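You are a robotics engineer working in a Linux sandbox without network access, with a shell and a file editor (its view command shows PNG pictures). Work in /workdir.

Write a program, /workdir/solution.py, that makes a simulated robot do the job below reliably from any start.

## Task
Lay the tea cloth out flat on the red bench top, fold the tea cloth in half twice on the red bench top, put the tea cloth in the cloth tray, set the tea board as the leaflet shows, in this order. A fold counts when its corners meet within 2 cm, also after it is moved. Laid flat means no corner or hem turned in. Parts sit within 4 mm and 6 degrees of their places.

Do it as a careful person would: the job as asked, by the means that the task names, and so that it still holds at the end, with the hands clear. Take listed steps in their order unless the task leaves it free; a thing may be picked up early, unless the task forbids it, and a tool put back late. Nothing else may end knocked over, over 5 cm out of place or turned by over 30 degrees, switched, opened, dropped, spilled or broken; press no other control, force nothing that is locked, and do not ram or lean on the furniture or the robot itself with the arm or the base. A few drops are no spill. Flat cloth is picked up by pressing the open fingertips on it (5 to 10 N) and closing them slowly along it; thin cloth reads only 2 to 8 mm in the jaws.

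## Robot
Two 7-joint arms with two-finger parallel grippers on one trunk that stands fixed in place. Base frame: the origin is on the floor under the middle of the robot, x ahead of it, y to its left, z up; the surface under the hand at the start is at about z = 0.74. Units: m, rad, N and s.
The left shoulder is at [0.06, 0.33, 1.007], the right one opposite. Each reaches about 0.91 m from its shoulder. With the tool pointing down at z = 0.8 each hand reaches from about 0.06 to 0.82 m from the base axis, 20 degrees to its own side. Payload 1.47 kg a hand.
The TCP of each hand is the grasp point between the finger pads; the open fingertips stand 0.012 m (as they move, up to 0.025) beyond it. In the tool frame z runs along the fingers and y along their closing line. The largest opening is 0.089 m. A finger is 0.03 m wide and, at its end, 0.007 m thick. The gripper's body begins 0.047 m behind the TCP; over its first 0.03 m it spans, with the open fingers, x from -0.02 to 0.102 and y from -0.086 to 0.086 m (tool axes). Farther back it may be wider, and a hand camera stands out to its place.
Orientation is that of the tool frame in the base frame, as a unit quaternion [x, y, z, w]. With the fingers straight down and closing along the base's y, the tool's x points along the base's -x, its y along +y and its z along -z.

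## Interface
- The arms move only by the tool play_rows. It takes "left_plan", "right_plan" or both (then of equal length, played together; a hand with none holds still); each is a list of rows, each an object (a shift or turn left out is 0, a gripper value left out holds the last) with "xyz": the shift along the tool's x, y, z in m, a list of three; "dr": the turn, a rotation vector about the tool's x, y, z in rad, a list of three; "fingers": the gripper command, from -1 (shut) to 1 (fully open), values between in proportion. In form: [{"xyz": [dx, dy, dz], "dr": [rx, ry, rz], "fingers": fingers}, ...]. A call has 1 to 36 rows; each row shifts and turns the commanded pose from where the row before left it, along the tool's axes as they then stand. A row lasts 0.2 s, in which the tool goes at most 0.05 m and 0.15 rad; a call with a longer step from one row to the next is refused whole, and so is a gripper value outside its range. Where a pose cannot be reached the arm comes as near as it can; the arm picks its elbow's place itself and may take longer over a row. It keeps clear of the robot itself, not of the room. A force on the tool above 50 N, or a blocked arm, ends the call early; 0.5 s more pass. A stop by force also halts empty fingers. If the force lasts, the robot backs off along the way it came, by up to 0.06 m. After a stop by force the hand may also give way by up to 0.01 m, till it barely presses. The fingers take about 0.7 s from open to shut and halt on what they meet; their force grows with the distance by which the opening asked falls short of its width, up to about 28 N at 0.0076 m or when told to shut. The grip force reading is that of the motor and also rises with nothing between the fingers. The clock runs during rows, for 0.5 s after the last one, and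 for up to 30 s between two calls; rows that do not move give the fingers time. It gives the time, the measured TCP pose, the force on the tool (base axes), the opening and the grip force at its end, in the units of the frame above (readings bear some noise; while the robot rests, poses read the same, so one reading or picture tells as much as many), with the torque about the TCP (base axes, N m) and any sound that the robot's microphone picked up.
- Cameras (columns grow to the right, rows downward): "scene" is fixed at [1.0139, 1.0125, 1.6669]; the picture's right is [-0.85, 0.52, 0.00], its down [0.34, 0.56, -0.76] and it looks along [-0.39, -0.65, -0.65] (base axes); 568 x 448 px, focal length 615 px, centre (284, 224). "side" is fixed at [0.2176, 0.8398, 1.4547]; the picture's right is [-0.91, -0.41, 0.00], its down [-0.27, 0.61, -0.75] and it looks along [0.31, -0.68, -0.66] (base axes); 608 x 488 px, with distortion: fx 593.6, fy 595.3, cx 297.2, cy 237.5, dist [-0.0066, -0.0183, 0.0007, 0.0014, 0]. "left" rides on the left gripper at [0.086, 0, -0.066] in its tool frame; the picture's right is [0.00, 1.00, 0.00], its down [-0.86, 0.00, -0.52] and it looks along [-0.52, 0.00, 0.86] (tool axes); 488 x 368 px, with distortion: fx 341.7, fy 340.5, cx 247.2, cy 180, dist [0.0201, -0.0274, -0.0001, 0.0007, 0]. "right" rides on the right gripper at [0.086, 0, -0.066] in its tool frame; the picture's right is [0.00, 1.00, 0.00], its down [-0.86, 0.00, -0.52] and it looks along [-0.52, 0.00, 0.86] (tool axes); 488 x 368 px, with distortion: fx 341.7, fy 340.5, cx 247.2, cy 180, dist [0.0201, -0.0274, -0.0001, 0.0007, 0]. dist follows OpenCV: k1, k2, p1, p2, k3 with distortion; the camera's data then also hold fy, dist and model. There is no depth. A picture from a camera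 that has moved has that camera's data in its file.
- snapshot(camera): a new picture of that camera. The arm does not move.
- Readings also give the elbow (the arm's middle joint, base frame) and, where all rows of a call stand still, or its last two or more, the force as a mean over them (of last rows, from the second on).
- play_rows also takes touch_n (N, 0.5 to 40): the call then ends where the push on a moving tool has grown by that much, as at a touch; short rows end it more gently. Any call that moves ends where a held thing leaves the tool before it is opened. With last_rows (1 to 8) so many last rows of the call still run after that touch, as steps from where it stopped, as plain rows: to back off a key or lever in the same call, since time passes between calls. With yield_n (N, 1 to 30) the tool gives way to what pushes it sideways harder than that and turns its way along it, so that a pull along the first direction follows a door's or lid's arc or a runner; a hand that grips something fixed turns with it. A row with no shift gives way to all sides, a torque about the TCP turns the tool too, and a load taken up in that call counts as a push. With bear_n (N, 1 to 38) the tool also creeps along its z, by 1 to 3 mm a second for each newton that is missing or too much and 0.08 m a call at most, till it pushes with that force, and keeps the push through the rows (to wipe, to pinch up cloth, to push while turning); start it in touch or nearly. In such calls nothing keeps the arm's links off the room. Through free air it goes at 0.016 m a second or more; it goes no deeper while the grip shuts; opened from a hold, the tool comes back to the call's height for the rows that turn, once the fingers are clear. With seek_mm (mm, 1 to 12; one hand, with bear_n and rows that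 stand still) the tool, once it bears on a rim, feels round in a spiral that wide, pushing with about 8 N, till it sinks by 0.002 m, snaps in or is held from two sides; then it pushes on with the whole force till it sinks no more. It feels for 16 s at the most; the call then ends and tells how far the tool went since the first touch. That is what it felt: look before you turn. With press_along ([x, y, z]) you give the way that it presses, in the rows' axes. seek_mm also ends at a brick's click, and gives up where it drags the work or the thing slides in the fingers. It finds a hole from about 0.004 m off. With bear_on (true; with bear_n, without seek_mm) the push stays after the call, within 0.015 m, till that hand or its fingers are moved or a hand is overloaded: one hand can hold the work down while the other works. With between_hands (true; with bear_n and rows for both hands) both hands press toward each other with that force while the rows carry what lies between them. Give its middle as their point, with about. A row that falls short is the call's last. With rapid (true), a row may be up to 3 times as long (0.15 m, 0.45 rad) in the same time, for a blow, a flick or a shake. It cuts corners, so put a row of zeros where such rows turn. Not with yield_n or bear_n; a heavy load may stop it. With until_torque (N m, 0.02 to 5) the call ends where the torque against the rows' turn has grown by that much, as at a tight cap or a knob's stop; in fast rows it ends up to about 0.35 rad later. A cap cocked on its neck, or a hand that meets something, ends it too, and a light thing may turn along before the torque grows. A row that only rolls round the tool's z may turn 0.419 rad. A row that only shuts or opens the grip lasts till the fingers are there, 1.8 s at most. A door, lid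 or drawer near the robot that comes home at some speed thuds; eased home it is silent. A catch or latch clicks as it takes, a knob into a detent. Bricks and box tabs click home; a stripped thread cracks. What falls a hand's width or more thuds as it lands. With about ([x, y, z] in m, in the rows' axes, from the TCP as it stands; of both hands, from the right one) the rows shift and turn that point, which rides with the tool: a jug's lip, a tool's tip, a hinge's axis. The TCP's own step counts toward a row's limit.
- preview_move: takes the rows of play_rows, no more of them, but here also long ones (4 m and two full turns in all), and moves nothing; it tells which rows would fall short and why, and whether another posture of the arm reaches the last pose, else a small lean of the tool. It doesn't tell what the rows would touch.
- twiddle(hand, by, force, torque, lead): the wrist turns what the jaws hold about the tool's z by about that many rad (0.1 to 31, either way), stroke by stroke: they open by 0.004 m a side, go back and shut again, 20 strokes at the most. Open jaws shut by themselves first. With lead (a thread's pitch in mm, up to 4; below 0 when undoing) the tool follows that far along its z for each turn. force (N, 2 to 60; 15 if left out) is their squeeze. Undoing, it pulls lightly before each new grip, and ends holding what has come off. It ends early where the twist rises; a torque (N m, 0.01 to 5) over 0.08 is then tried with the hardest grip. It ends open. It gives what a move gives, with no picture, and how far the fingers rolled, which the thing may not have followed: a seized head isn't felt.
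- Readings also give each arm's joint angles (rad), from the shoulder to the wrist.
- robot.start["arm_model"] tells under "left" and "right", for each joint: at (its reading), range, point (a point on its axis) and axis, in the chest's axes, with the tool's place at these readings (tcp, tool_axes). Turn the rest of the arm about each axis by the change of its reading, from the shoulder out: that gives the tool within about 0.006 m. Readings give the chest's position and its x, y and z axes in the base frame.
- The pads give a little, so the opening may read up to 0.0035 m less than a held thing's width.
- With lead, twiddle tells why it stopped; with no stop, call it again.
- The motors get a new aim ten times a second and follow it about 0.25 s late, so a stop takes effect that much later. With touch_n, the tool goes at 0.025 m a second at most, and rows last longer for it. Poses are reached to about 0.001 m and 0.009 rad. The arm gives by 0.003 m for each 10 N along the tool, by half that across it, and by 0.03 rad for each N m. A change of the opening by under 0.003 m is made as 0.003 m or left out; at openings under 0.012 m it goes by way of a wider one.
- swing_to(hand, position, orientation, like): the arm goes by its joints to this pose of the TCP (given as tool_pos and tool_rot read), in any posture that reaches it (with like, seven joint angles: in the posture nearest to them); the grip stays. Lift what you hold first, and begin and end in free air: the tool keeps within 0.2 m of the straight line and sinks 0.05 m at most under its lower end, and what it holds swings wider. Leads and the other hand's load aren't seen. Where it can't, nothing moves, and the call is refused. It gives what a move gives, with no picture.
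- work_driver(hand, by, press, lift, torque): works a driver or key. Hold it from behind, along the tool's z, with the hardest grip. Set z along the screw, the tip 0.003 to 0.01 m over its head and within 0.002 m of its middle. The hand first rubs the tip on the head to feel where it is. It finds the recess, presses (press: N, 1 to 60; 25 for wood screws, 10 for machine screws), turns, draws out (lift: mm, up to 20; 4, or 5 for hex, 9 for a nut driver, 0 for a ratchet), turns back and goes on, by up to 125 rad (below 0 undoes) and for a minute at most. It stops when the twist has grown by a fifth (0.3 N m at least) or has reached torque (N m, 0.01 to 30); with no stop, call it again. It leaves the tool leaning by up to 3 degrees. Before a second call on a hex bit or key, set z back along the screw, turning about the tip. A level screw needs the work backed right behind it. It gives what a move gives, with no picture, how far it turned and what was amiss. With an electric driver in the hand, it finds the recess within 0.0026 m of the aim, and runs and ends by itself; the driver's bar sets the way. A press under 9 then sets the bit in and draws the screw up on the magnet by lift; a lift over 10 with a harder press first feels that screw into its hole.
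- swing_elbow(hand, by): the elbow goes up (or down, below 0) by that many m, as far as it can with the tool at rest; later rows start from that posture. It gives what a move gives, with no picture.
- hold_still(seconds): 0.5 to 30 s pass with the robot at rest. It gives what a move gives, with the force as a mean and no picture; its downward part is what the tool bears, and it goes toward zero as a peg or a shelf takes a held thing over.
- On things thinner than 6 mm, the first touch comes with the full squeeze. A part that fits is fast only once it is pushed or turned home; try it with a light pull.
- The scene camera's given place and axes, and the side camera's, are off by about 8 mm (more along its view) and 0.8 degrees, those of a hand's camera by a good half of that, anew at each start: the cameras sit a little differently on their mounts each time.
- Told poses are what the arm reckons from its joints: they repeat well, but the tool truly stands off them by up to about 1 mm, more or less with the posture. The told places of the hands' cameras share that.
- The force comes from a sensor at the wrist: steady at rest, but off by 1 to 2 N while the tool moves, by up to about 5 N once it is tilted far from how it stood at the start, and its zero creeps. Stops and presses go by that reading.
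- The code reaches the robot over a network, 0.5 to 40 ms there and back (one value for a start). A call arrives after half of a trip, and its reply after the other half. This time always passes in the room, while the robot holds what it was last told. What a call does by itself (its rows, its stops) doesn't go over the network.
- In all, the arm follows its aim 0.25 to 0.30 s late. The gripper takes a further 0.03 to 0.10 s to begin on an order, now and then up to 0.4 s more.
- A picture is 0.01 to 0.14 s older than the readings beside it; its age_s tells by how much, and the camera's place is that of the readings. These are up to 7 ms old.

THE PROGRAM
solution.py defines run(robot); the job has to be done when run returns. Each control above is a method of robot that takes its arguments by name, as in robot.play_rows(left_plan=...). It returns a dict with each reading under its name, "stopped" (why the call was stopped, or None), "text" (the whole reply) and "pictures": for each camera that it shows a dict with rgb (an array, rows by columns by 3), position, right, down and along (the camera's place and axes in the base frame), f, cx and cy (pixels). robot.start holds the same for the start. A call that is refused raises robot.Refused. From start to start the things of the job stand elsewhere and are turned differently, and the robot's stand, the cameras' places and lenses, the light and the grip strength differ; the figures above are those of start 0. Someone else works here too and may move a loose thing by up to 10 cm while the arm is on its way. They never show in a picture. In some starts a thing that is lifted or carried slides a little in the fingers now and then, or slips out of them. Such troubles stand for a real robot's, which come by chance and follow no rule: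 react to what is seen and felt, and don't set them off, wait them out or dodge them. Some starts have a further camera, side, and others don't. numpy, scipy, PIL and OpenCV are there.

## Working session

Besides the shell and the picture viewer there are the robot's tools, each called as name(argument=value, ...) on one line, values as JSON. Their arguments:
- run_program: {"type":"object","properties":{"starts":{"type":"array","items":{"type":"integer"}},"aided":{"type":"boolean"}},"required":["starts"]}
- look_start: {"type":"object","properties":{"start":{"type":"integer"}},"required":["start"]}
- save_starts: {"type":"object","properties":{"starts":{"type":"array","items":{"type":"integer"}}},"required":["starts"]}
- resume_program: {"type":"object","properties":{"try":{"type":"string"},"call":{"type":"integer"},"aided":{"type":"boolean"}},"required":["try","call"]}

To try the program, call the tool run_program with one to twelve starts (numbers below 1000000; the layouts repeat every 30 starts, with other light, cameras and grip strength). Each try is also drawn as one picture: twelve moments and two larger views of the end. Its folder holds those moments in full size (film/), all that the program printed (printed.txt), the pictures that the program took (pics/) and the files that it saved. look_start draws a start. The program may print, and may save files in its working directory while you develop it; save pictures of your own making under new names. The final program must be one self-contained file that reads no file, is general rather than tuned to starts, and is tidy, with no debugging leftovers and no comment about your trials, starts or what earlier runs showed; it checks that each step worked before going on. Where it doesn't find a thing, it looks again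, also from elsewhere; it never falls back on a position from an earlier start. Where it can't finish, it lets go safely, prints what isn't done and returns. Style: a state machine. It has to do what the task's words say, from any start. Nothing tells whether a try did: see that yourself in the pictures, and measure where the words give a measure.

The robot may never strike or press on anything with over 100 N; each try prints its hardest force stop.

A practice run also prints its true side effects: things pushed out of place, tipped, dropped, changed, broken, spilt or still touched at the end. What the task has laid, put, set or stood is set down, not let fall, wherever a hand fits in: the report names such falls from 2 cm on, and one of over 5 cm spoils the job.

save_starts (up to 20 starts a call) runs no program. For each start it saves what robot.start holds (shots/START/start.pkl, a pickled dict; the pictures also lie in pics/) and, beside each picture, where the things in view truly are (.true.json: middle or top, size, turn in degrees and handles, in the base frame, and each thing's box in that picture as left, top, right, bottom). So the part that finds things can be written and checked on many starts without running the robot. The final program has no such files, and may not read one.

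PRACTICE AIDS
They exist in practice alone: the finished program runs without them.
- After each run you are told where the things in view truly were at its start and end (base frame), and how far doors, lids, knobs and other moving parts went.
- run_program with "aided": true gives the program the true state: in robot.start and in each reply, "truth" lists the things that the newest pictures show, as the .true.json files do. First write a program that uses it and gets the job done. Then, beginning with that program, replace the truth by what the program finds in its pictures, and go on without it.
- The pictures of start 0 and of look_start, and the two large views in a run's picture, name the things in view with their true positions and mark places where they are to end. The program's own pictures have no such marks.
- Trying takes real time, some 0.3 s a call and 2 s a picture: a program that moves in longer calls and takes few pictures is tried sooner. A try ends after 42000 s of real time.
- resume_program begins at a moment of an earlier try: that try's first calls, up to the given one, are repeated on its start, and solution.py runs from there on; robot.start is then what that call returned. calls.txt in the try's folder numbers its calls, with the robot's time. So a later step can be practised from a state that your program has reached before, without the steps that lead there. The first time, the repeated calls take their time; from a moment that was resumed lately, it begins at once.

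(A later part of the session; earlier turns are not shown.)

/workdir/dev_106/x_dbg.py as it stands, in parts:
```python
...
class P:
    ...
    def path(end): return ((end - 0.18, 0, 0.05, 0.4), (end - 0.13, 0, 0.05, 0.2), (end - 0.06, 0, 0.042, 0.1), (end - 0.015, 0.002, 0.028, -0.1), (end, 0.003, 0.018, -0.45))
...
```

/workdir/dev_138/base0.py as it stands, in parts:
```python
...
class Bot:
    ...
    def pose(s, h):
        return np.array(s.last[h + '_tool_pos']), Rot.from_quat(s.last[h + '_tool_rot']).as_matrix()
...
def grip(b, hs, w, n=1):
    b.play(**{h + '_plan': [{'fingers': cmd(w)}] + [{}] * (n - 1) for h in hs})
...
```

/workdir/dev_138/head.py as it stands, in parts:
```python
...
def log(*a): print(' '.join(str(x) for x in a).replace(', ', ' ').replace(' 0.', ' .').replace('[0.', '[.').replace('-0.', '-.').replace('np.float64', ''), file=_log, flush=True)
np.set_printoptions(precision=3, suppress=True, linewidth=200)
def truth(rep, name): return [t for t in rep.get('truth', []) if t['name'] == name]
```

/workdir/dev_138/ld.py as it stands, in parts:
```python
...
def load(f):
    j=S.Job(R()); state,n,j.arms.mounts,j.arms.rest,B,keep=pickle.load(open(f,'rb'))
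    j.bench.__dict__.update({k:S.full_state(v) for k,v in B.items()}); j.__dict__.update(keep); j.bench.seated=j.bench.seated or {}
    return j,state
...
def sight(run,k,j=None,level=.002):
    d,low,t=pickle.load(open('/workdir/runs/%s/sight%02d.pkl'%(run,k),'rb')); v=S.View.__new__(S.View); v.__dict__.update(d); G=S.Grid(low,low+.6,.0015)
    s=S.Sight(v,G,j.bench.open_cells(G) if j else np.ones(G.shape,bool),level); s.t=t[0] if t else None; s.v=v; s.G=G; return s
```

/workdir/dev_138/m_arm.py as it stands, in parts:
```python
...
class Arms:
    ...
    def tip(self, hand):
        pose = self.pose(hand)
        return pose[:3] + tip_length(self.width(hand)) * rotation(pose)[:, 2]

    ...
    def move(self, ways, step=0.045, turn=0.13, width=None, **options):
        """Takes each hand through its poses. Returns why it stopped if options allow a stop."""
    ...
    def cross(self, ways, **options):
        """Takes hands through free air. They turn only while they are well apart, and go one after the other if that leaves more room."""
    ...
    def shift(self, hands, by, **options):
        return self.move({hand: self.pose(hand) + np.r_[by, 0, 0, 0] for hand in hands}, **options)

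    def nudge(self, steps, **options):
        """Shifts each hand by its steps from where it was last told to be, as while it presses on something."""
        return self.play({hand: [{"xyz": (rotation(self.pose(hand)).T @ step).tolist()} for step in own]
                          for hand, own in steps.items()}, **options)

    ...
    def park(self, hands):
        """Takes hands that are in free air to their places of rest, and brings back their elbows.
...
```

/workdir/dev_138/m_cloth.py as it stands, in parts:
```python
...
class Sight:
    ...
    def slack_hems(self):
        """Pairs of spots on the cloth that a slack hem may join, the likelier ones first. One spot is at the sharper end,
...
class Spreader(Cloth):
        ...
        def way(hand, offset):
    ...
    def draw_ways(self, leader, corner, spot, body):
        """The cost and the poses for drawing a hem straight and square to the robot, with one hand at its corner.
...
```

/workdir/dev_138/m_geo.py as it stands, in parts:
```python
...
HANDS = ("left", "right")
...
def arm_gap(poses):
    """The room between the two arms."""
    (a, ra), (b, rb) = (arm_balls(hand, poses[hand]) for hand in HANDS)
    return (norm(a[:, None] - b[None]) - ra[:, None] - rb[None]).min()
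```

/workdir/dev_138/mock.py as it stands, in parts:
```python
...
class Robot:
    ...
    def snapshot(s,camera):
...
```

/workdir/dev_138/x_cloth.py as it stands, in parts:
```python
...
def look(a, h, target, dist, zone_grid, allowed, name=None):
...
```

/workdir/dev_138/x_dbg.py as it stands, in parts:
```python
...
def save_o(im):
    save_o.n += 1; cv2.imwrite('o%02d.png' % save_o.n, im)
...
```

```bash
cd /workdir; ls runs | tail -14; ls runs/138_start489 | head -20; cat runs/138_start489/printed.txt; echo ----; cat runs/138_start481/printed.txt; head -5 runs/138_start489/calls.txt; grep -n -i "stop\|force" runs/138_start489/calls.txt | grep -v "touch" | head -20
```

```text
136_start469
137_start442
138_start480
138_start481
138_start483
138_start484
138_start485
138_start487
138_start488
138_start489
138_start490
138_start491
138_start492
138_start493
calls.txt
film
film.png
pics
printed.txt
solution.py
clear: a move was stopped: stopped in row 7 (left hand): the held thing left the tool; the commanded pose is now the measured one
draw_hem: the left hand fell short
letting go: the right hand fell short
draw_hem: a move was stopped: stopped in row 2 (left hand): the force on the tool passed its limit at 60 N (the readings are from after the stop); the commanded pose is now the measured one
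draw_hem: the right hand fell short
letting go: the right hand fell short
----
fold: the short side was not taken whole
draw_hem: a move was stopped: stopped in row 3 (left hand): the force on the tool passed its limit at 61 N (the readings are from after the stop); the commanded pose is now the measured one
letting go: a move was stopped: stopped in row 4 (left hand): the force on the tool passed its limit at 66 N (the readings are from after the stop); the commanded pose is now the measured one
draw_hem: the right hand fell short
1 3.2 s swing_to
2 7.0 s swing_to
3 9.3 s play_rows
4 10.3 s hold_still
5 10.3 s snapshot
```

```bash
cd /workdir; wc -l runs/138_start489/calls.txt runs/138_start481/calls.txt; ls runs/138_start489/pics | wc -l; ls runs/138_start489/pics | head -8; cat runs/138_start489/pics/$(ls runs/138_start489/pics | grep json | sed -n 20p); cat dev/looks.py; grep -n swing_to runs/138_start489/calls.txt | tr '\n' ' '; echo; grep -n swing_to runs/138_start481/calls.txt | tr '\n' ' '
```

```text
 2338 runs/138_start489/calls.txt
 1051 runs/138_start481/calls.txt
 3389 total
506
000_left.json
000_left.png
000_right.json
000_right.png
000_scene.json
000_scene.png
000_side.json
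000_side.png
{"position": [0.45, 0.3338, 1.1624], "right": [0.9822, -0.1877, -0.0029], "down": [-0.1853, -0.9721, 0.1436], "along": [-0.0298, -0.1406, -0.9897], "f": 341.7, "cx": 247.2, "cy": 180.0, "fy": 340.5, "dist": [0.0201, -0.0274, -0.0001, 0.0007, 0], "model": "radial", "age_s": 0.03}"""looks.py RUN kind cols size [from to]: montage of the cloth looks of a clean run; kind j = judge looks, s = stack looks"""
import sys,json,glob; sys.path.insert(0,'/workdir/dev')
from ld import *
run,kind,cols,size=sys.argv[1],sys.argv[2],int(sys.argv[3]),int(sys.argv[4]); lo,hi=map(int,sys.argv[5:7]) if len(sys.argv)>5 else (0,99999)
def view(f):
    p=json.load(open(f)); p['rgb']=cv2.imread(f[:-4]+'png')[...,::-1].copy(); return S.View(p,.089)
ims=[]
F=sorted(glob.glob('/workdir/runs/%s/pics/*.json'%run),key=lambda f:int(f.split('/')[-1].split('_')[0])); F=[f for f in F if '/000_' not in f and 'true' not in f]
calls=[l.split() for l in open('/workdir/runs/%s/calls.txt'%run) if 'snapshot' in l]
for f,c in zip(F,calls):
    if 'left' not in f or not lo<=int(c[0])<=hi: continue
    p=json.load(open(f)); e,a=np.array(p['position']),np.array(p['along']); d=(.74-e[2])/a[2]; at=(e+d*a)[:2]+[.06*d,0]
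    k='j' if abs(d-.53)<.006 else 's' if min(abs(d-.35),abs(d-.3),abs(d-.42))<.004 else ''
    if not k or k not in kind: continue
    h=.25 if k=='j' or d>.4 else .15; G=S.Grid(at-h,at+h,2*h/size); v=view(f); im=v.plan(G,.745)[0][::-1,::-1,::-1][:size,:size].copy()
    cv2.putText(im,'%s %ss'%(c[0],c[1][:-2]),(2,12),0,.42,(0,255,255),1); ims.append(im); print(c[0],f.split('/')[-1],end='; ')
ims+=[0*ims[0]]*(-len(ims)%cols)
cv2.imwrite('/workdir/view/a.png',np.vstack([np.hstack(ims[i:i+cols]) for i in range(0,len(ims),cols)]))
1:1 3.2 s swing_to 2:2 7.0 s swing_to 40:40 58.0 s swing_to 123:123 182.1 s swing_to 161:161 232.8 s swing_to 227:227 370.5 s swing_to 268:268 477.2 s swing_to 365:365 722.6 s swing_to 424:424 870.1 s swing_to 425:425 872.4 s swing_to 441:441 919.2 s swing_to 442:442 921.8 s swing_to 468:468 989.0 s swing_to 485:485 1037.4 s swing_to 486:486 1039.4 s swing_to 502:502 1078.9 s swing_to 556:556 1203.1 s swing_to 562:562 1217.8 s swing_to 585:585 1264.3 s swing_to 607:607 1306.0 s swing_to 639:639 1349.7 s swing_to 678:678 1409.6 s swing_to 679:679 1412.8 s swing_to 740:740 1563.0 s swing_to 901:901 1979.2 s swing_to 971:971 2160.5 s swing_to 972:972 2162.2 s swing_to 1012:1012 2269.2 s swing_to 1028:1028 2309.8 s swing_to 1124:1124 2547.2 s swing_to 1130:1130 2562.2 s swing_to 1211:1211 2697.4 s swing_to 1212:1212 2700.6 s swing_to 1259:1259 2806.2 s swing_to 1260:1260 2808.0 s swing_to 1288:1288 2880.8 s swing_to 1332:1332 2994.8 s swing_to 1333:1333 2997.8 s swing_to 1349:1349 3042.2 s swing_to 1350:1350 3045.3 s swing_to 1366:1366 3084.4 s swing_to 1398:1398 3158.3 s swing_to 1408:1408 3169.2 s swing_to 1409:1409 3171.9 s swing_to 1410:1410 3172.6 s swing_to 1411:1411 3173.4 s swing_to 1432:1432 3220.5 s swing_to 1467:1467 3309.9 s swing_to 1470:1470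 3314.7 s swing_to 1515:1515 3427.2 s swing_to 1521:1521 3442.2 s swing_to 1558:1558 3531.8 s swing_to 1559:1559 3536.0 s swing_to 1560:1560 3536.8 s swing_to 1561:1561 3537.6 s swing_to 1594:1594 3613.2 s swing_to 1621:1621 3683.6 s swing_to 1661:1661 3784.7 s swing_to 1746:1746 3996.6 s swing_to 1839:1839 4230.9 s swing_to 1850:1850 4256.4 s swing_to 1912:1912 4400.7 s swing_to 1918:1918 4416.5 s swing_to 1941:1941 4465.2 s swing_to 1960:1960 4501.4 s swing_to 1992:1992 4545.3 s swing_to 2031:2031 4610.3 s swing_to 2032:2032 4613.4 s swing_to 2338:2338 5208.4 s swing_to 
1:1 3.9 s swing_to 2:2 7.4 s swing_to 34:34 49.9 s swing_to 175:175 307.4 s swing_to 188:188 335.6 s swing_to 203:203 373.3 s swing_to 204:204 375.3 s swing_to 332:332 675.6 s swing_to 348:348 714.9 s swing_to 375:375 767.9 s swing_to 376:376 769.9 s swing_to 377:377 770.7 s swing_to 378:378 771.4 s swing_to 462:462 978.5 s swing_to 463:463 980.1 s swing_to 494:494 1054.6 s swing_to 497:497 1059.5 s swing_to 533:533 1148.2 s swing_to 576:576 1262.9 s swing_to 591:591 1298.8 s swing_to 621:621 1386.8 s swing_to 622:622 1388.9 s swing_to 683:683 1542.7 s swing_to 684:684 1545.0 s swing_to 747:747 1694.5 s swing_to 792:792 1785.8 s swing_to 824:824 1823.5 s swing_to 
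```

```bash
cd /workdir; grep -h -A1 "SHORT\|passed its limit" runs/13[0-7]_*/log.txt | cut -c1-260 | head -60; grep -l "passed its limit" runs/1[0-3]*/log.txt
```

```text
SHORT left [ .617  .06   .808 -3.092  .002  .004] [ .618  .06   .769 -3.092  .002  .008] [.089 .808 .466 1.541 -.438 .901 .759]
TROUBLE the left hand fell short [.618 .06  .769] [ .617 -.055  .77 ] call 208
SHORT left [ .622  .073  .9   -3.074 -.002 -.014] [ .621  .073  .77  -3.074 -.001 -.016] [.052 .799 .473 1.562 -.417 .878 .738]
TROUBLE in let_go the left hand fell short
SHORT left [ .621  .073  .82  -3.074 -.001 -.016] [ .621  .073  .77  -3.074 -.001 -.016] [.052 .799 .473 1.562 -.417 .878 .738]
SHORT left [ .587  .143  .832 -3.074 -.001 -.016] [ .58   .117  .837 -3.102  .002  .008] [-.079 .518 .536 1.813 -.339 .904 .654]
> judge call 229 t 384.6 wall 105
--
TROUBLE a move was stopped: stopped in row 3 (left hand): the force on the tool passed its limit at 60 N (the readings are from after the stop); the commanded pose is now the measured one [.49  .028 .919] [ .509 -.183  .915] call 274
TROUBLE in let_go a move was stopped: stopped in row 5 (right hand): the force on the tool passed its limit at 50 N (the readings are from after the stop); the commanded pose is now the measured one
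> judge call 296 t 537.1 wall 616
--
SHORT left [ .511 -.107  .769 -1.608  .399 -.193] [ .445 -.105  .77  -1.761  .37  -.249] [1.412 .599 -.468 2.124 .721 .087 1.742]
TROUBLE the left hand fell short [ .445 -.105  .77 ] [ .541 -.141  .766] call 395
SHORT right [ .54  -.141  .9   -1.517 -.346  .28 ] [ .54  -.142  .862 -1.519 -.333  .282] [.23 1.255 -.065 .489 -2.74 -1.672 1.707]
TROUBLE in let_go the right hand fell short
SHORT right [ .54  -.142  .912 -1.517 -.333  .282] [ .538 -.141  .878 -1.52  -.327  .283] [.162 1.21 .269 .532 -3.032 -1.653 1.805]
SHORT right [ .523 -.191  .964 -1.52  -.327  .283] [ .526 -.18   .942 -1.52  -.32   .284] [.073 .979 .246 .77 -2.997 -1.658 1.754]
SHORT right [ .526 -.179  .992 -1.52  -.322  .284] [ .524 -.18   .95  -1.52  -.322  .284] [.077 .969 .244 .766 -2.993 -1.67 1.758]
SHORT right [ .51  -.231  1.034 -1.52  -.322  .284] [ .519 -.188  .962 -1.517 -.308  .284] [.012 .916 .36 .836 -3.072 -1.651 1.785]
> judge call 416 t 821.9 wall 1015
--
TROUBLE a move was stopped: stopped in row 3 (right hand): the force on the tool passed its limit at 60 N (the readings are from after the stop); the commanded pose is now the measured one [ .528 -.037  .918] [ .539 -.222  .913] call 268
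TROUBLE in let_go a move was stopped: stopped in row 6 (right hand): the force on the tool passed its limit at 53 N (the readings are from after the stop); the commanded pose is now the measured one
> judge call 290 t 548.7 wall 645
--
SHORT left [.42  .58  1.08  3.142 .    .   ] [ .43   .55   1.069 -3.068  .016 -.007] [-1.279 .712 1.424 1.314 2.442 -1.655 -3.054]
TROUBLE the left hand fell short [.43  .55  1.069] [.51  .014 .888] call 278
--
SHORT left [.42  .58  1.08  3.142 .    .   ] [ .429  .552  1.068 -3.068  .016 -.007] [-1.283 .716 1.424 1.311 2.438 -1.656 -3.058]
TROUBLE in let_go the left hand fell short
SHORT left [ .429  .552  1.118 -3.068  .016 -.007] [ .429  .551  1.071 -3.068  .024 -.003] [-1.292 .707 1.433 1.316 2.442 -1.651 -3.056]
SHORT left [ .439  .456  1.149 -3.068  .024 -.003] [ .439  .455  1.125 -3.07   .034 -.009] [-1.031 .436 1.127 1.248 2.756 -1.655 -3.06]
> judge call 303 t 598.1 wall 643
--
TROUBLE a move was stopped: stopped in row 18 (left hand): the force on the tool passed its limit at 61 N (the readings are from after the stop) (hand on the other arm); the commanded pose is now the measured one [.44  .219 .919] [.372 .126 .923] call 490
straighten right [.497 .342 .651] [.372 .125 .923]
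--
SHORT left [.38  .88  .806 4.185 .    .   ] [ .475  .763  .863 -2.336 -.003 -.003] [-3.061 -1.3 1.574 1.515 1.297 1.587 -.63]
   CARRY FAILED .058 [ .475  .763  .863 -2.336 -.003 -.003] 262.5
--
SHORT left [ .475  .763  .9   -2.336  .001 -.008] [ .477  .761  .883 -2.344  .003 -.007] [-3.063 -1.279 1.546 1.496 1.285 1.621 -.63]
TROUBLE in let_go the left hand fell short
SHORT left [ .477  .761  .933 -2.344  .003 -.007] [ .478  .76   .9   -2.345  .005  .004] [-3.056 -1.237 1.545 1.485 1.244 1.618 -.616]
> survey call 160 t 296.0 wall 302
--
SHORT left [.38  .8   .789 4.115 .    .   ] [ .391  .783  .79  -2.204  .005  .003] [-3.06 -1.401 1.627 1.758 1.419 1.484 -.726]
   CARRY FAILED .0436 [ .391  .783  .79  -2.204  .005  .003] 253.5
--
SHORT left [ .582  .692  .811  2.667 -.043 -.082] [ .583  .69   .781  2.665 -.043 -.084] [-3.06 -1.477 1.621 1.243 1.459 1.648 -1.634]
TROUBLE the left hand fell short [.583 .69  .781] [ .49  -.456  1.08 ] call 408
SHORT left [ .583  .69   .9    2.665 -.043 -.084] [ .584  .688  .812  2.658 -.042 -.078] [-3.056 -1.468 1.548 1.236 1.475 1.714 -1.639]
TROUBLE in let_go the left hand fell short
SHORT left [ .584  .688  .862  2.658 -.042 -.078] [ .585  .688  .828  2.658 -.042 -.078] [-3.061 -1.442 1.538 1.22 1.456 1.737 -1.63]
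> survey call 428 t 882.2 wall 1457
--
SHORT left [.812 .59  .779 1.638 .344 .147] [.794 .614 .805 1.911 .336 .127] [-3.061 -1.571 1.555 .82 1.719 1.251 -1.991]
TROUBLE the left hand fell short [.794 .614 .805] [ .491 -.503  1.08 ] call 404
--
SHORT left [.4   .88  .806 4.159 .    .   ] [ .483  .763  .851 -2.344  .003  .003] [-3.061 -1.326 1.583 1.508 1.326 1.571 -.63]
runs/100_start324/log.txt
runs/123_start367/log.txt
runs/124_start390/log.txt
runs/128_start397/log.txt
runs/131_start365/log.txt
runs/131_start397/log.txt
runs/132_start405/log.txt
```

```bash
cd /workdir; for r in 131_start365 131_start397 128_start397 124_start390 123_start367 100_start324 132_start405; do echo "== $r"; grep -B5 -A1 "passed its limit" runs/$r/log.txt | cut -c1-230 | head -14; done; cat dev/ld.py; cat dev/mock3.py
```

```text
== 131_start365
> draw_hem call 264 t 484.1 wall 541
pairs 1 [['2/19' '1/15'] ['2/19' '3/32'] ['3/14' '0/22'] ['0/21' '3/48']]
draw cost .06
   pressed | l [.528 .074 .746] w0.014 | r [ .512 -.06   .746] w0.0137 stopped in row 12 (r
   drawn | l [ .507 -.007  .744] w0.0137 | r [ .511 -.169  .743] w0.014 
TROUBLE a move was stopped: stopped in row 3 (left hand): the force on the tool passed its limit at 60 N (the readings are from after the stop); the commanded pose is now the measured one [.49  .028 .919] [ .509 -.183  .915] call 
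TROUBLE in let_go a move was stopped: stopped in row 5 (right hand): the force on the tool passed its limit at 50 N (the readings are from after the stop); the commanded pose is now the measured one
> judge call 296 t 537.1 wall 616
== 131_start397
> draw_hem call 258 t 497.8 wall 580
pairs 1 [['2/19' '3/44'] ['2/19' '3/27'] ['1/39' '3/48'] ['1/39' '1/37']]
draw cost .08
   pressed | l [ .573 -.127  .747] w0.0136 | r [ .554 -.237  .747] w0.0145 stopped in row 12 (r
   drawn | l [ .549 -.06   .744] w0.0131 | r [ .55  -.245  .743] w0.014 
TROUBLE a move was stopped: stopped in row 3 (right hand): the force on the tool passed its limit at 60 N (the readings are from after the stop); the commanded pose is now the measured one [ .528 -.037  .918] [ .539 -.222  .913] c
TROUBLE in let_go a move was stopped: stopped in row 6 (right hand): the force on the tool passed its limit at 53 N (the readings are from after the stop); the commanded pose is now the measured one
> judge call 290 t 548.7 wall 645
== 128_start397
   hover [ .6 -.8]
> clear call 104 t 162.9 wall 126
relay cup left [ .625 -.006] [.42 .5 ]
   carry 39 top .061 w .0428 lean 0 gap .010 [.437 .384 .852 3.127] [.42  .5   .781 3.383]
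   CARRY FAILED .0416 [ .436  .476  .82  -2.953  .027 -.036] 186.7
TROUBLE a move was stopped: stopped in row 8 (left hand): the force on the tool passed its limit at 56 N (the readings are from after the stop); the commanded pose is now the measured one [.435 .475 .87 ] [ .489 -.369  1.08 ] call
> survey call 120 t 194.6 wall 151
== 124_start390
  o41 sides [304 294 270 260] area .803 cuts [20 11 67  6] dent 73 true (0.79 array([198 264 259 209]) array([405 148]))
hems [((-2.4) 1.5 -1) ((-4.3) -.1 1)]
hems [((-2.4) 1.5 -1)]
> smooth call 812 t 1749.4 wall 2640
   pulled .016 | l [.408 .079 .742] w0.0 | r [ .63  -.175  .742] w0.0 
TROUBLE a move was stopped: stopped in row 16 (left hand): the force on the tool passed its limit at 65 N (the readings are from after the stop) (hand on the other arm); the commanded pose is now the measured one [ .451 -.034  .87
SHORT left [.42  .58  1.08  3.142 .    .   ] [ .432  .572  1.075  3.106  .013 -.038] [-.627 -.112 .026 1.854 .042 1.408 -.642]
== 123_start367
hems [((1.0) -3.1 -1)]
> lay_anew call 612 t 1240.3 wall 1837
hems [((1.0) -3.1 -1)]
   held | l [.635 .065 .759] w0.004 | r [ .64  -.055  .759] w0.0029 
stretch .11543410992023989 .14818258944710325
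TROUBLE a move was stopped: stopped in row 22 (left hand): the force on the tool passed its limit at 146 N (the readings are from after the stop); the commanded pose is now the measured one [.654 .051 .769] [ .654 -.069  .771] cal
straighten right [ .463  .684 -.072] [ .653 -.07   .9  ]
== 100_start324
> sweep call 345 t 670.9 wall 1114
   pulled .028 | l [.573 .128 .742] w0.0 | r [ .332 -.105  .743] w0.0 
   swept | l [.574 .128 .742] w0.0 | r [ .286 -.149  .745] w0.0 
   pulled .033 | l [.302 .133 .742] w0.0 | r [ .506 -.107  .743] w0.0 
   swept | l [.304 .132 .742] w0.0 | r [ .555 -.167  .744] w0.0 
TROUBLE a move was stopped: stopped in row 5 (right hand): the force on the tool passed its limit at 73 N (the readings are from after the stop); the commanded pose is now the measured one [.388 .214 .936] [ .532 -.205  .936] call
> judge call 375 t 728.7 wall 1267
== 132_start405
tucks [(8 2.5 218) (59 3.1 184) (74 -3.0 158) (8 -2.6 197) (45 -.7 214) (8 -.2 199) (21 .2 175) (18 .6 197) (43 .8 189) (20 1.3 106)]
hems []
> draw_hem call 489 t 1002.6 wall 1286
pairs 1 [['1/21' '0/41'] ['3/15' '3/141'] ['1/21' '1/138']]
draw cost 2.75
TROUBLE a move was stopped: stopped in row 18 (left hand): the force on the tool passed its limit at 61 N (the readings are from after the stop) (hand on the other arm); the commanded pose is now the measured one [.44  .219 .919] 
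straighten right [.497 .342 .651] [.372 .125 .923]
"""loads a saved state into a Job without a robot"""
import sys,pickle,os,glob; sys.path.insert(0,'/workdir')
import numpy as np,cv2
start=pickle.load(open('/workdir/shots/0/start.pkl','rb'))
import solution as S
class R:
    class Refused(Exception): pass
    start=start
def states(run): return sorted(glob.glob('/workdir/runs/%s/state*.pkl'%run),key=lambda f: float(f.split('state')[-1][:-4]))
def load(f):
    j=S.Job(R()); state,n,j.arms.mounts,j.arms.rest,B,keep=pickle.load(open(f,'rb'))
    j.bench.__dict__.update({k:S.full_state(v) for k,v in B.items()}); j.__dict__.update(keep); j.bench.seated=j.bench.seated or {}
    return j,state
def draw(b,extra=None,k=2):
    C=S.MAP.points(); im=np.zeros(S.MAP.shape+(3,),np.uint8); im[b.top]=(60,60,120)
    im[b.top&(b.hindrance(C,False)>0)]=(90,90,170)
    if extra is not None: im[extra]=(60,140,60)
    im[b.clutter]=(200,200,200)
    for box,c in((b.board,(0,200,230)),(b.tray,(30,80,130)),(b.leaflet,(255,255,255))): im[box.distance(C)<0]=c
    for p in b.loose: im[S.norm(C-p.at)<p.kind.radius]=(200,200,0) if b.hindrance(p.at,False)==0 else (0,0,255)
    return cv2.resize(im[::-1,::-1][:,:360],None,fx=k,fy=k,interpolation=cv2.INTER_NEAREST)
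def sight(run,k,j=None,level=.002):
    d,low,t=pickle.load(open('/workdir/runs/%s/sight%02d.pkl'%(run,k),'rb')); v=S.View.__new__(S.View); v.__dict__.update(d); G=S.Grid(low,low+.6,.0015)
    s=S.Sight(v,G,j.bench.open_cells(G) if j else np.ones(G.shape,bool),level); s.t=t[0] if t else None; s.v=v; s.G=G; return s
"""kinematic mock of the whole job with real survey data and a drawn cloth: catches exceptions, hand gaps and reach"""
import sys,pickle,os,time,inspect; sys.path.insert(0,'/workdir'); sys.path.insert(0,'/workdir/dev')
os.makedirs('/tmp/mock',exist_ok=True)
import numpy as np,cv2
start=pickle.load(open('/workdir/shots/0/start.pkl','rb')); os.chdir('/tmp/mock')
import solution as S
from scipy.spatial.transform import Rotation as Rot
QUIET='-q' in sys.argv
L0=S.log
if QUIET: S.log=lambda *a: L0(*a) if str(a[0]).startswith(('TROUBLE','stow','zone','Trace','SHORT')) or 'Error' in str(a[0]) else None
def load(path):
    D,T=pickle.load(open(path,'rb')); out=[]
    for tag,h,d,p,tr in D:
        v=S.View.__new__(S.View); v.__dict__.update(d); v.tag=tag; out.append(v)
    return out,T
def stack(): 
    f=sys._getframe(); n=[]
    while f: n.append(f.f_code.co_name); f=f.f_back
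    return n
class Robot:
    class Refused(Exception): pass
    def __init__(s): s.start=dict(start); s.r=dict(s.start); s.r['left_joint angles']=s.r['right_joint angles']=[0]*7; s.n=0; s.told=set(); s.hangs=0; s.judged=0
    def rep(s,**k): s.n+=1; return dict(s.r,stopped=None,text='',**k)
    def warn(s,tag,*a):
        key=(tag,[n for n in stack() if n not in ('stack','warn','play_rows','play2','nudge','call','play','move','shift')][0])
        if key not in s.told: s.told.add(key); print('  ',*key,*a)
    def play_rows(s,left_plan=None,right_plan=None,**o):
        assert not(left_plan and right_plan) or len(left_plan)==len(right_plan)
        part='take' in stack()
        if 'lower' in stack() and o.get('touch_n') and abs(np.sum([r['xyz'] for r in left_plan or right_plan],0)[2])>.015:
            h='left' if left_plan else 'right'; s.play2(left_plan,right_plan,part); s.r[h+'_tool_pos']=s.r[h+'_tool_pos']+[0,0,.025]; return dict(s.rep(),stopped='touch')
        return s.play2(left_plan,right_plan,part)
    def play2(s,left_plan,right_plan,part):
        for i in range(len(left_plan or right_plan)):
            assert i<36
            for h,P in(('left',left_plan),('right',right_plan)):
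                if not P: continue
                r=P[i]; R=Rot.from_quat(s.r[h+'_tool_rot']); assert S.norm(r.get('xyz',[0]))<=.0501 and S.norm(r.get('dr',[0]))<=.1501,r
                s.r[h+'_tool_pos']=np.array(s.r[h+'_tool_pos'])+R.apply(r.get('xyz',[0,0,0]))
                s.r[h+'_tool_rot']=(R*Rot.from_rotvec(r.get('dr',[0,0,0]))).as_quat()
                if 'fingers' in r:
                    w=(r['fingers']+1)/2*.089; s.r[h+'_width']=w if w>0 else s.r[h+'_width']-.021 if part else .004 if 'squeeze_edge' in stack() else .0024
            a=S.Arms(s); a.last=s.r; g=S.arm_gap({h:a.pose(h) for h in S.HANDS})
            if g<0.0: s.warn('GAP',round(g,3),a.pose('left'),a.pose('right'))
            for h in S.HANDS:
                p=a.pose(h); d=S.wrist_distance(h,p)
                if d>.655 or d<.15: s.warn('REACH '+h,round(d,3),p)
                if abs(S.twist(h,p,p[3]))>2.8: s.warn('TWIST '+h,round(S.twist(h,p,p[3]),2),p)
                b=Robot.job.bench
                if b.zone is not None and not part and p[2]<1.0 and not {'carry','let_go','lower','seat','take_up'}&set(stack()):
                    sh=S.hand_shape(s.r[h+'_width']); C=p[:3]+sh[:,:3]@S.rotation(p).T; cl=b.clutter; b.clutter=cl&False; D,H=b.surroundings(C); b.clutter=cl
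                    G=np.hypot(np.maximum(D,0),np.maximum(C[:,2:]-.74-H,0))-sh[:,3:]
                    if G.min()<0 and 'stow' not in stack(): s.warn('HIT '+h,round(G.min(),3),'height',H[np.argmin(G.min(0))],p)
        s.r['time']+=.2*(i+1)+.5
        return s.rep()
    def swing_to(s,hand,position,orientation,like=None): s.r[hand+'_tool_pos']=position; s.r[hand+'_tool_rot']=orientation; return s.rep()
    def hold_still(s,seconds): s.r['time']+=seconds; return s.rep()
    def snapshot(s,camera):
        if camera=='scene': return dict(truth=[])
        N=stack(); b=Robot.job.bench
        if 'squeeze_edge' in N: return dict(pictures={camera:dict(start['pictures'][camera],rgb=np.zeros((368,488,3),np.uint8)+np.uint8([130,60,55]))},truth=[])
        if not {'look','hanging_tip','find_tray'}&set(N): return dict(pictures={camera:start['pictures'][camera]},truth=[])
        R=Rot.from_quat(s.r[camera+'_tool_rot']).as_matrix(); A=R@S.CAMERA_AXES; o=S.OTHER[camera]
        pic=dict(start['pictures'][camera],right=A[:,0],down=A[:,1],along=A[:,2],position=s.r[camera+'_tool_pos']+R@S.CAMERA_AT)
        im=np.zeros((368,488,3),np.uint8)+np.uint8([130,60,55]); v=S.View(dict(pic,rgb=im),.089); p=np.array(s.r[o+'_tool_pos']); col=(210,180,150)
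        def rect(c,a,b_,yaw=0): return np.c_[c+S.turned(np.array([[a*i,b_*j] for i,j in((1,1),(1,-1),(-1,-1),(-1,1))])/2,yaw),np.full(4,.742)]
        if 'hanging_tip' in N:
            s.hangs+=1; L=.25 if s.hangs<9 else .41; Ro=Rot.from_quat(s.r[o+'_tool_rot']).as_matrix()
            P=p+np.array([[0,0,0],[.02,.01,L],[.05,0,L-.06],[-.05,0,L-.06],[0,.05,L-.06],[0,-.05,L-.06]])@Ro.T
        elif 'find_tray' in N: P=rect(b.tray.centre,.21,.21,b.tray.yaw); col=(160,92,72)
        elif 'judge_tray' in N: P=rect(b.tray.centre,.148,.148)
        elif 'side_corner' in N: P=rect(p[:2]+[.145,-S.SIDE[o]*.145],.29,.29)
        elif 'judge' in N or 'shift_heap' in N:
            s.judged+='judge' in N; P=rect(Robot.job.cloth_at,.15,.15) if s.judged<2 else rect(b.zone,*[(.2,.29),(.2,.29),(.2,.29),(.27,.29),(.27,.29),(.27,.29),(.297,.297)][min(s.judged-2,6)],.1)
        elif 'loose_corners' in N: P=rect(b.fold-[.056,0],.146,.297)
        elif 'stow' in N or 'fold' in N: P=rect(b.tray.centre if s.r['left_tool_pos'][1]>b.zone[1]+.2 else Robot.job.cloth_at,.148,.148)
        else: P=rect(b.zone,.295,.295)
        cv2.fillConvexPoly(im,cv2.convexHull((16*v.project(P)).astype(np.int32)),col,cv2.LINE_AA,4)
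        return dict(pictures={camera:dict(pic,rgb=im)},truth=[])
init=S.Job.__init__
def keep(j,r): init(j,r); Robot.job=j
S.Job.__init__=keep; read=S.Bench.read; outline=S.Bench.outline; fp=S.find_parts; S.tip_from_views=lambda V,c: np.array([.01,0,-.25 if Robot.job.tries['hang']<2 else -.39]); S.held_error=S.side_shot=lambda *a:None
for n in [a for a in sys.argv[1:] if a[0]!='-']:
    V,T=load(f'/workdir/runs/071_start{n}/data.pkl'); t0=time.time(); sv=[v for v in V if v.tag=='survey']; print('==',n)
    S.Bench.read=lambda b,views: read(b,sv) if b.zone is None else setattr(b,'clutter',b.clutter&False) if Robot.job.done>2 else setattr(b,'clutter',Robot.clutter.copy()); S.Bench.outline=lambda b,views: outline(b,sv)
    def cal(b):
        B=[v for v in V if v.tag=='board']; Robot.clutter=b.clutter.copy()
        if B: b.board=max((b.board,b.board._replace(yaw=S.wrap(b.board.yaw+S.PI))),key=lambda x:S.recess_darkness(B[0],x).sum())
    S.Bench.calibrate=cal; S.fit_board=lambda v,b,m,c:(b,m); S.save_board=lambda *a:None; S.Parts.strays=lambda *a:[]
    S.find_parts=lambda v,base=0: fp(v,base) if hasattr(v,'tag') else [S.Part(p.kind,p.at) for p in Robot.job.bench.loose+list(Robot.job.bench.seated.values())]
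    r=Robot(); S.run(r); print(n,'calls',r.n,'time %.0f cpu %.0f'%(r.r['time'],time.time()-t0),Robot.job.tries)
```

```bash
cd /workdir; grep -B12 -A8 "passed its limit at 60" runs/131_start365/log.txt | cut -c1-200; grep -B10 -A8 "passed its limit at 60" runs/131_start397/log.txt | cut -c1-200; grep -n "spans = " runs/131_start365/solution.py; grep -n -A16 "def pair_ways" runs/131_start365/solution.py | head -30
```

```text
   pressed | l [ .461 -.009  .745] w0.0295 stopped in row 12 (l
   drawn | l [.475 .12  .743] w0.0295 
> judge call 260 t 474.6 wall 534
  o6 sides [145 318 147 228] area .359 cuts [20 22 52 28] dent 48 true (0.37 array([165  79 245 197]) array([320 125]))
tucks [(22 2.2 109) (7 3.1 121) (143 -2.7 246) (26 -2.5 235) (18 -1.9 106) (30 -.3 109) (49 -.1 102) (34 .9 192) (53 1.2 116)]
hems []
hems []
> draw_hem call 264 t 484.1 wall 541
pairs 1 [['2/19' '1/15'] ['2/19' '3/32'] ['3/14' '0/22'] ['0/21' '3/48']]
draw cost .06
   pressed | l [.528 .074 .746] w0.014 | r [ .512 -.06   .746] w0.0137 stopped in row 12 (r
   drawn | l [ .507 -.007  .744] w0.0137 | r [ .511 -.169  .743] w0.014 
TROUBLE a move was stopped: stopped in row 3 (left hand): the force on the tool passed its limit at 60 N (the readings are from after the stop); the commanded pose is now the measured one [.49  .028 .
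TROUBLE in let_go a move was stopped: stopped in row 5 (right hand): the force on the tool passed its limit at 50 N (the readings are from after the stop); the commanded pose is now the measured one
> judge call 296 t 537.1 wall 616
  o7 sides [270 113 250  98] area .299 cuts [20 20 16 25] dent 27 true (0.3 array([188  73 272 103]) array([263 179]))
> slide_heap call 300 t 545.1 wall 621
slide [-.047  .08 ] .09260304944806924
   pressed | l [.509 .015 .744] w0.0295 stopped in row 13 (l
   drawn | l [.463 .094 .744] w0.0295 
> judge call 308 t 564.4 wall 647
> judge call 254 t 488.6 wall 574
  o6 sides [117 309 174 266] area .381 cuts [20 24 54 31] dent 60 true (0.39 array([176  73 271 174]) array([315 170]))
tucks [(19 -3.1 207) (55 -2.8 244) (49 -2.6 247) (26 -2.4 210) (19 -1.8 79) (28 -.4 45) (69 -.1 157) (36 .9 173) (55 1.0 134) (20 1.8 102)]
hems []
hems []
> draw_hem call 258 t 497.8 wall 580
pairs 1 [['2/19' '3/44'] ['2/19' '3/27'] ['1/39' '3/48'] ['1/39' '1/37']]
draw cost .08
   pressed | l [ .573 -.127  .747] w0.0136 | r [ .554 -.237  .747] w0.0145 stopped in row 12 (r
   drawn | l [ .549 -.06   .744] w0.0131 | r [ .55  -.245  .743] w0.014 
TROUBLE a move was stopped: stopped in row 3 (right hand): the force on the tool passed its limit at 60 N (the readings are from after the stop); the commanded pose is now the measured one [ .528 -.03
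TROUBLE in let_go a move was stopped: stopped in row 6 (right hand): the force on the tool passed its limit at 53 N (the readings are from after the stop); the commanded pose is now the measured one
> judge call 290 t 548.7 wall 645
  o7 sides [218  86 255 127] area .286 cuts [20 22 16 -2] dent 15 true (0.29 array([ 93 101 272  93]) array([183 186]))
> slide_heap call 294 t 559.1 wall 652
slide [.009 .082] .08238204633631442
   pressed | l [.508 .04  .743] w0.0297 stopped in row 12 (l
   drawn | l [.518 .12  .743] w0.0299 
> judge call 302 t 578.2 wall 673
1601:        spans = np.maximum(np.interp(shares, [0, 0.4, 1], [0, 0.19, 0.22]), norm(corner - spot))
1574:    def pair_ways(self, tracks):
1575-        """The cost and each hand's poses for pressing on the cloth along its track, turning with the line between the hands."""
1576-        def way(hand, offset):
1577-            poses = []
1578-            for at, line in zip(tracks[hand], tracks[OTHER[hand]] - tracks[hand]):
1579-                yaw, lean = angle_of(line) + offset, np.interp(norm(line), [0.1, 0.14, 0.17, 0.26], [0.45, 0.3, 0.3, 0.01]) * unit(line)
1580-                lean = tips_at(hand, at, 0, yaw, lean + 0.6 * splay(hand, unit(line)))[4:]
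1581-                poses.append(tips_at(hand, at + 0.027 * lean, 0.003, yaw, lean))
1582-            twists = np.unwrap([twist(hand, pose, pose[3]) for pose in poses])
1583-            return (0.3 * abs(offset) + 10 * max(abs(twists).max() - 2.6, 0) + 5 * max(norm(poses[0][4:]) - 0.5, 0)
1584-                    + 1000 * max(0.012 - self.bench.gaps(poses, 0.014).min(), 0)), np.array(poses)
1585-
1586-        options = []
1587-        for pair in product(*[sorted((way(hand, offset) for offset in np.linspace(-2, 2, 9)), key=lambda option: option[0])[:4] for hand in HANDS]):
1588-            costs, ways = zip(*pair)
1589-            gap = min(arm_gap(dict(zip(HANDS, poses))) for poses in zip(*ways))
1590-            options.append((sum(costs) + 300 * max(-gap, 0), dict(zip(HANDS, ways))))
```

```bash
cd /workdir; cat > /tmp/t1.py <<'E'
import sys; sys.path.insert(0,'/workdir/dev')
from ld import *
np.set_printoptions(precision=3,suppress=True,linewidth=160)
for run,t,k in(('131_start365',484.1,6),('131_start397',497.8,6)):
    j,st=load('/workdir/runs/%s/state%.1f.pkl'%(run,t)); s=sight(run,k,j)
    pair=s.slack_hems()[1]
    cost,ways=min((j.spreader.draw_ways(l,*pair,s.centre) for l in S.HANDS),key=lambda o:o[0])
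    print(run,cost,pair); print(np.hstack([ways['left'],ways['right']]))
    print([round(S.arm_gap(dict(zip(S.HANDS,p))),3) for p in zip(ways['left'],ways['right'])])
E
cd /tmp && python3 t1.py; ls /workdir/runs/131_start365/film /workdir/runs/131_start397/film; sed -n 258,296p /workdir/runs/131_start365/calls.txt | tr '\n' ';'
```

```text
clock 09:51:28
131_start365 0.05577182811595449 [[ 0.512 -0.067]
 [ 0.528  0.081]]
[[ 0.528  0.081  0.766 -1.682 -0.017 -0.3    0.512 -0.066  0.766  1.459  0.017  0.3  ]
 [ 0.525  0.07   0.766 -1.664 -0.014 -0.3    0.511 -0.077  0.766  1.478  0.014  0.3  ]
 [ 0.522  0.06   0.766 -1.645 -0.011 -0.3    0.51  -0.096  0.766  1.496  0.011  0.3  ]
 [ 0.519  0.05   0.767 -1.627 -0.004 -0.22   0.508 -0.143  0.767  1.515  0.004  0.22 ]
 [ 0.516  0.04   0.767 -1.608 -0.002 -0.193  0.509 -0.162  0.767  1.534  0.002  0.193]
 [ 0.513  0.03   0.767 -1.589 -0.    -0.166  0.509 -0.181  0.767  1.552  0.     0.166]
 [ 0.51   0.02   0.767 -1.571 -0.    -0.139  0.51  -0.2    0.767  1.571  0.     0.139]]
[np.float64(0.086), np.float64(0.086), np.float64(0.094), np.float64(0.113), np.float64(0.116), np.float64(0.118), np.float64(0.12)]
131_start397 0.07730128654624302 [[ 0.554 -0.246]
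 [ 0.574 -0.12 ]]
[[ 0.574 -0.121  0.766 -1.725 -0.03  -0.343  0.554 -0.245  0.766  1.416  0.03   0.343]
 [ 0.57  -0.107  0.766 -1.7   -0.025 -0.343  0.553 -0.233  0.766  1.442  0.025  0.343]
 [ 0.566 -0.094  0.766 -1.674 -0.016 -0.3    0.55  -0.25   0.766  1.468  0.016  0.3  ]
 [ 0.562 -0.08   0.767 -1.648 -0.005 -0.22   0.547 -0.274  0.767  1.493  0.005  0.22 ]
 [ 0.558 -0.067  0.767 -1.622 -0.002 -0.193  0.547 -0.269  0.767  1.519  0.002  0.193]
 [ 0.554 -0.054  0.767 -1.597 -0.    -0.166  0.549 -0.264  0.767  1.545  0.     0.166]
 [ 0.55  -0.04   0.767 -1.571  0.    -0.139  0.55  -0.26   0.767  1.571  0.     0.139]]
[np.float64(0.074), np.float64(0.074), np.float64(0.094), np.float64(0.113), np.float64(0.116), np.float64(0.118), np.float64(0.12)]
/workdir/runs/131_start365/film:
00_0s.png
01_42s.png
02_82s.png
03_107s.png
04_160s.png
05_230s.png
06_318s.png
07_443s.png
08_612s.png
09_720s.png
10_846s.png
11_982s.png

/workdir/runs/131_start397/film:
00_0s.png
01_43s.png
02_71s.png
03_115s.png
04_169s.png
05_224s.png
06_314s.png
07_392s.png
08_540s.png
09_745s.png
10_828s.png
11_965s.png
258 469.7 s play_rows;259 470.9 s play_rows;260 474.6 s play_rows;261 478.8 s play_rows;262 479.8 s hold_still;263 479.8 s snapshot;264 484.1 s play_rows;265 489.1 s play_rows;266 490.1 s hold_still;267 493.0 s play_rows;268 494.0 s hold_still;269 496.9 s play_rows;270 500.3 s play_rows;271 502.3 s play_rows;272 504.3 s play_rows;273 505.5 s play_rows;274 506.6 s play_rows;275 508.4 s play_rows;276 509.7 s play_rows;277 510.5 s play_rows;278 511.8 s play_rows;279 513.8 s play_rows;280 515.5 s play_rows;281 516.7 s play_rows;282 518.6 s play_rows;283 519.9 s play_rows;284 521.7 s play_rows;285 522.8 s play_rows;286 524.6 s play_rows;287 527.2 s swing_to;288 529.0 s swing_to;289 529.8 s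 swing_to;290 530.5 s swing_to;291 531.5 s play_rows;292 532.4 s play_rows;293 533.2 s play_rows;294 535.0 s play_rows;295 535.7 s play_rows;296 537.1 s play_rows;
```

```bash
cd /workdir; cat dev/e53.py; echo ------; cat dev/e48.py; echo -----; cat dev/mk.sh; cat dev/final.py; diff -r dev_138 dev | grep -v "^Only" | head
```

```text
STOP_AT, RESUME, CAP, CORNER_SHOTS, RESUMED_STOP = (), {}, 600, False, ()
def low_shot(a, p, tag):
    a.move({'left': view_pose(above(p, 0.01), 0.25, -PI / 2 - 0.5, -0.55, 'left')}, width=OPEN); v = a.view('left'); spread(a, tag)
    save_o(v.rgb[40:300, 44:444, ::-1])
def on_resume(job):
    a, f = job.arms, job.folder
    s = f.look('left', job.cloth_at, 0.35, 0.008)
    c = s.quad[np.argmax(s.quad @ [-1, 1])]; d = s.quad[np.argmax(s.quad @ [1, 1])]; u = unit(d - c); n = -across(u)
    mid = c + 0.05 * u
    low_shot(a, mid, 'before')
    def pat(p, yaw):
        a.move({'left': [tips_at('left', p, h, yaw) for h in (0.1, 0.03)]}, width=0)
        a.shift(['left'], [0, 0, -0.035], step=0.004, touch_n=3)
        a.nudge({'left': [np.zeros(3)] * 10}, bear_n=6); st(a, 'pat', ['left'])
        a.nudge({'left': [np.array([0, 0, z]) for z in (0.0007,) * 5 + (0.01, 0.015, 0.03, 0.03)]})
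    pat(c + 0.012 * u + 0.003 * n, angle_of(-u)); low_shot(a, mid, 'corner')
    for k in (0.04, 0.07, 0.1, 0.13): pat(c + k * u + 0.003 * n, angle_of(-u))
    low_shot(a, mid, 'hem')
    pat(c + 0.012 * u + 0.003 * n, angle_of(-u)); low_shot(a, mid, 'corner again')
    raise SystemExit
------
STOP_AT, RESUME, CAP, CORNER_SHOTS, RESUMED_STOP = (), {}, 600, False, ()
def hang_state(a, tag, hand='right'):
    v = a.view(OTHER[hand]); t = truth(a.shot, 'tea cloth')[0]; C = np.array(t['own_corners'])
    log(tag, 'c3-tip', np.round(1000 * (C[3] - a.tip(hand))), 'z', C[3, 2], a.width(hand), a.last['time'])
    im = v.rgb[..., ::-1].copy(); cv2.circle(im, tuple(v.project(C[3]).astype(int).tolist()), 2, (0, 255, 255), -1); save_o(im[:, 44:444])
def on_resume(job):
    a, sp, z = job.arms, job.spreader, job.bench.zone
    s = sp.look('left', job.cloth_at, 0.53); a.park(['left'])
    at, way = s.whole_hems()[0][1]
    place = at + 0.045 * way - HEM_INSET * across(way)
    yaw = sp.grip_yaw('right', place, way)
    sp.pinch({'right': (place, way, yaw)}, 0.045)
    tip = a.tip('right')
    a.move({'left': view_pose(above(tip[:2] + [0, 0.03], 0.05), 0.3, -2.5, -0.4, 'left')}, width=OPEN)
    hang_state(a, 'pinched')
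    for h in (0.06, 0.13):
        a.move({'right': tips_at('right', tip, h, yaw)}, step=0.02); hang_state(a, 'up %.2f' % h)
    a.wait(20); hang_state(a, 'waited')
    for d, h in ((0.01, 0.07), (0.03, 0.04), (0.07, 0.015)):
        a.move({'right': tips_at('right', tip[:2] + d * way, h, yaw)}, step=0.02); hang_state(a, 'down %.2f' % h)
    sp.unpinch(['right'], 0.045, -1); a.park(['left']); sp.retire(['right'])
    sp.look('left', job.cloth_at, 0.53)
    raise SystemExit
-----
#!/bin/bash
cd /workdir/dev; cat head.py m_geo.py m_arm.py m_view.py m_bench.py m_parts.py m_cloth.py m_job.py x_dbg.py "$@" > ../solution.py; python3 -m py_compile ../solution.py && rm -rf ../__pycache__
python3 /workdir/dev/names.py
"""builds the clean solution.py"""
import re, subprocess
parts = [open('/workdir/dev/%s.py' % n).read().strip('\n') for n in 'm_geo m_arm m_view m_bench m_parts m_cloth m_job'.split()]
src = open('/workdir/dev/top.py').read() + '\n\n\n'.join(parts) + '\n\n\ndef run(robot):\n    Job(robot).work()\n'
src = '\n'.join(l for l in src.split('\n') if not re.match(r'\s*(\w+ = )?dbg\(', l))
src = src.replace('self.shot = self.robot.snapshot(camera=hand)\n        view = View(self.shot["pictures"][hand],', 'picture = self.robot.snapshot(camera=hand)["pictures"][hand]\n        view = View(picture,')
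assert 'dbg' not in src and 'log(' not in src.replace('np.log(', '') and '.shot' not in src
compile(src, 'solution.py', 'exec')
open('/workdir/solution.py', 'w').write(src)
subprocess.run(['python3', '/workdir/dev/names.py'])
print(len(src.split('\n')), 'lines')
```

```bash
cd /workdir; cat dev/head.py; cat > dev/e54.py <<'E'
STOP_AT, RESUME, CAP, CORNER_SHOTS, RESUMED_STOP = (), {}, 600, False, ()
def shot(a, tag):
    l = a.last
    log(tag, *[f"| {h[0]} {a.tip(h)} w{l[h+'_width']} F{np.round(l[h+'_ft_force'],1)}" for h in HANDS], l['stopped'], l['time'])
    r = a.robot.snapshot(camera='scene'); v = r['pictures']['scene']; A = np.array([v['right'], v['down'], v['along']])
    p = A @ ((a.tip('left') + a.tip('right')) / 2 - v['position']); c = (v['f'] * p[:2] / p[2] + [v['cx'], v['cy']]).astype(int).clip([100, 75], [468, 373])
    save_o(cv2.resize(v['rgb'][c[1] - 75:c[1] + 75, c[0] - 100:c[0] + 100, ::-1], (400, 300), interpolation=cv2.INTER_CUBIC))
    for h in HANDS: save_o(cv2.resize(a.robot.snapshot(camera=h)['pictures'][h]['rgb'][..., ::-1], (400, 300)))
def on_resume(job):
    a, sp = job.arms, job.spreader
    s = sp.look('left', job.cloth_at, 0.53); a.park(['left'])
    pair = s.slack_hems()[1]
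    cost, ways = min((sp.draw_ways(l, *pair, s.centre) for l in HANDS), key=lambda o: o[0])
    a.cross({hand: [way[0] + [0, 0, z, 0, 0, 0] for z in (0.14, 0.05)] for hand, way in ways.items()}, width=0.014)
    for hand in ways: a.shift([hand], [0, 0, -0.063], step=0.005, touch_n=3)
    shot(a, 'pressed')
    a.move({hand: way + np.array([0, 0, a.pose(hand)[2] - way[0][2], 0, 0, 0]) for hand, way in ways.items()}, step=0.015, bear_n=5)
    log(a.last['text'][:1500]); shot(a, 'drawn')
    a.nudge({hand: [np.array([0, 0, z]) for z in (0.0007,) * 5 + (0.01, 0.015)] for hand in HANDS}); shot(a, 'up')
    a.grip(HANDS, 0.06); shot(a, 'open')
    a.shift(HANDS, [0, 0, 0.1]); shot(a, 'high')
    raise SystemExit
E
grep -n "START" dev/head.py dev/x_dbg.py | head; dev/mk.sh e54.py
```

```text
import numpy as np, cv2, json, pickle, os, sys
from collections import Counter, namedtuple
from contextlib import contextmanager, suppress
from itertools import chain, permutations, product
from scipy import ndimage, optimize, spatial
from scipy.spatial.transform import Rotation as Rot
START = int(os.getcwd().split('start')[-1].split('_')[0]) if 'start' in os.getcwd() else 0
_log = open('log.txt', 'a') if 'runs' in os.getcwd() else sys.stdout
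def log(*a): print(' '.join(str(x) for x in a).replace(', ', ' ').replace(' 0.', ' .').replace('[0.', '[.').replace('-0.', '-.').replace('np.float64', ''), file=_log, flush=True)
np.set_printoptions(precision=3, suppress=True, linewidth=200)
def truth(rep, name): return [t for t in rep.get('truth', []) if t['name'] == name]
dev/head.py:7:START = int(os.getcwd().split('start')[-1].split('_')[0]) if 'start' in os.getcwd() else 0
dev/x_dbg.py:110:    F = sorted(glob.glob('/workdir/runs/*_start%d/state*.pkl' % START), key=lambda f: (round(abs(float(f.split('state')[-1][:-4]) - t), 1), f))
```

resume_program(try="131_start365", call=260, aided=true)

```text
start 365: the program ran to its end; ended at 507 s after 25 calls; force stops 0; side effects: none; picture: runs/139_start365/film.png
truly, at the start (base frame, m): tea cloth middle [0.573, 0.291, 0.756], its own corners [[0.555, 0.385, 0.747], [0.529, 0.293, 0.741], [0.51, 0.202, 0.741], [0.673, 0.295, 0.741]], 30% lying open; red bench top top [0.675, 0.28, 0.74], turned -90.0 degrees; tray top [0.64, 0.519, 0.745], turned -81.0 degrees; tea board middle [0.405, 0.591, 0.751], turned -94.0 degrees; brewing pot middle [0.52, 0.038, 0.771], turned -34.0 degrees; leaf caddy middle [0.507, -0.207, 0.772], turned -29.0 degrees; tasting cup middle [0.378, 0.143, 0.759], turned 106.0 degrees; tasting cup middle [0.688, 0.05, 0.759], turned -54.0 degrees; tasting cup middle [0.392, -0.092, 0.759], turned -167.0 degrees; tasting cup middle [0.519, -0.049, 0.759], turned -100.0 degrees; tea strainer middle [0.646, -0.054, 0.762], turned -55.0 degrees; pot lid middle [0.642, 0.194, 0.755], turned -4.0 degrees; cloth tray middle [0.64, 0.519, 0.749], turned -81.0 degrees
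truly, at the end (base frame, m): tea cloth middle [0.448, -0.003, 0.75], its own corners [[0.379, 0.106, 0.746], [0.401, 0.031, 0.741], [0.518, -0.175, 0.741], [0.521, 0.043, 0.741]], 35% lying open; red bench top top [0.675, 0.28, 0.74], turned -90.0 degrees; tray top [0.64, 0.519, 0.745], turned -81.0 degrees; tea board middle [0.405, 0.591, 0.751], turned -94.0 degrees; brewing pot middle [0.734, -0.181, 0.771], turned -62.0 degrees; leaf caddy middle [0.575, -0.281, 0.772], turned -38.0 degrees; tasting cup middle [0.559, 0.719, 0.759], turned 177.0 degrees; tasting cup middle [0.42, 0.28, 0.759], turned -39.0 degrees; tasting cup middle [0.675, -0.281, 0.759], turned 162.0 degrees; tasting cup middle [0.616, -0.36, 0.759], turned -136.0 degrees; tea strainer middle [0.441, 0.381, 0.762], turned -15.0 degrees; pot lid middle [0.339, 0.34, 0.755], turned 35.0 degrees; leaflet middle [0.888, 0.221, 0.873], turned -91.0 degrees; lid middle [0.945, -0.26, 0.805], turned -90.0 degrees
```

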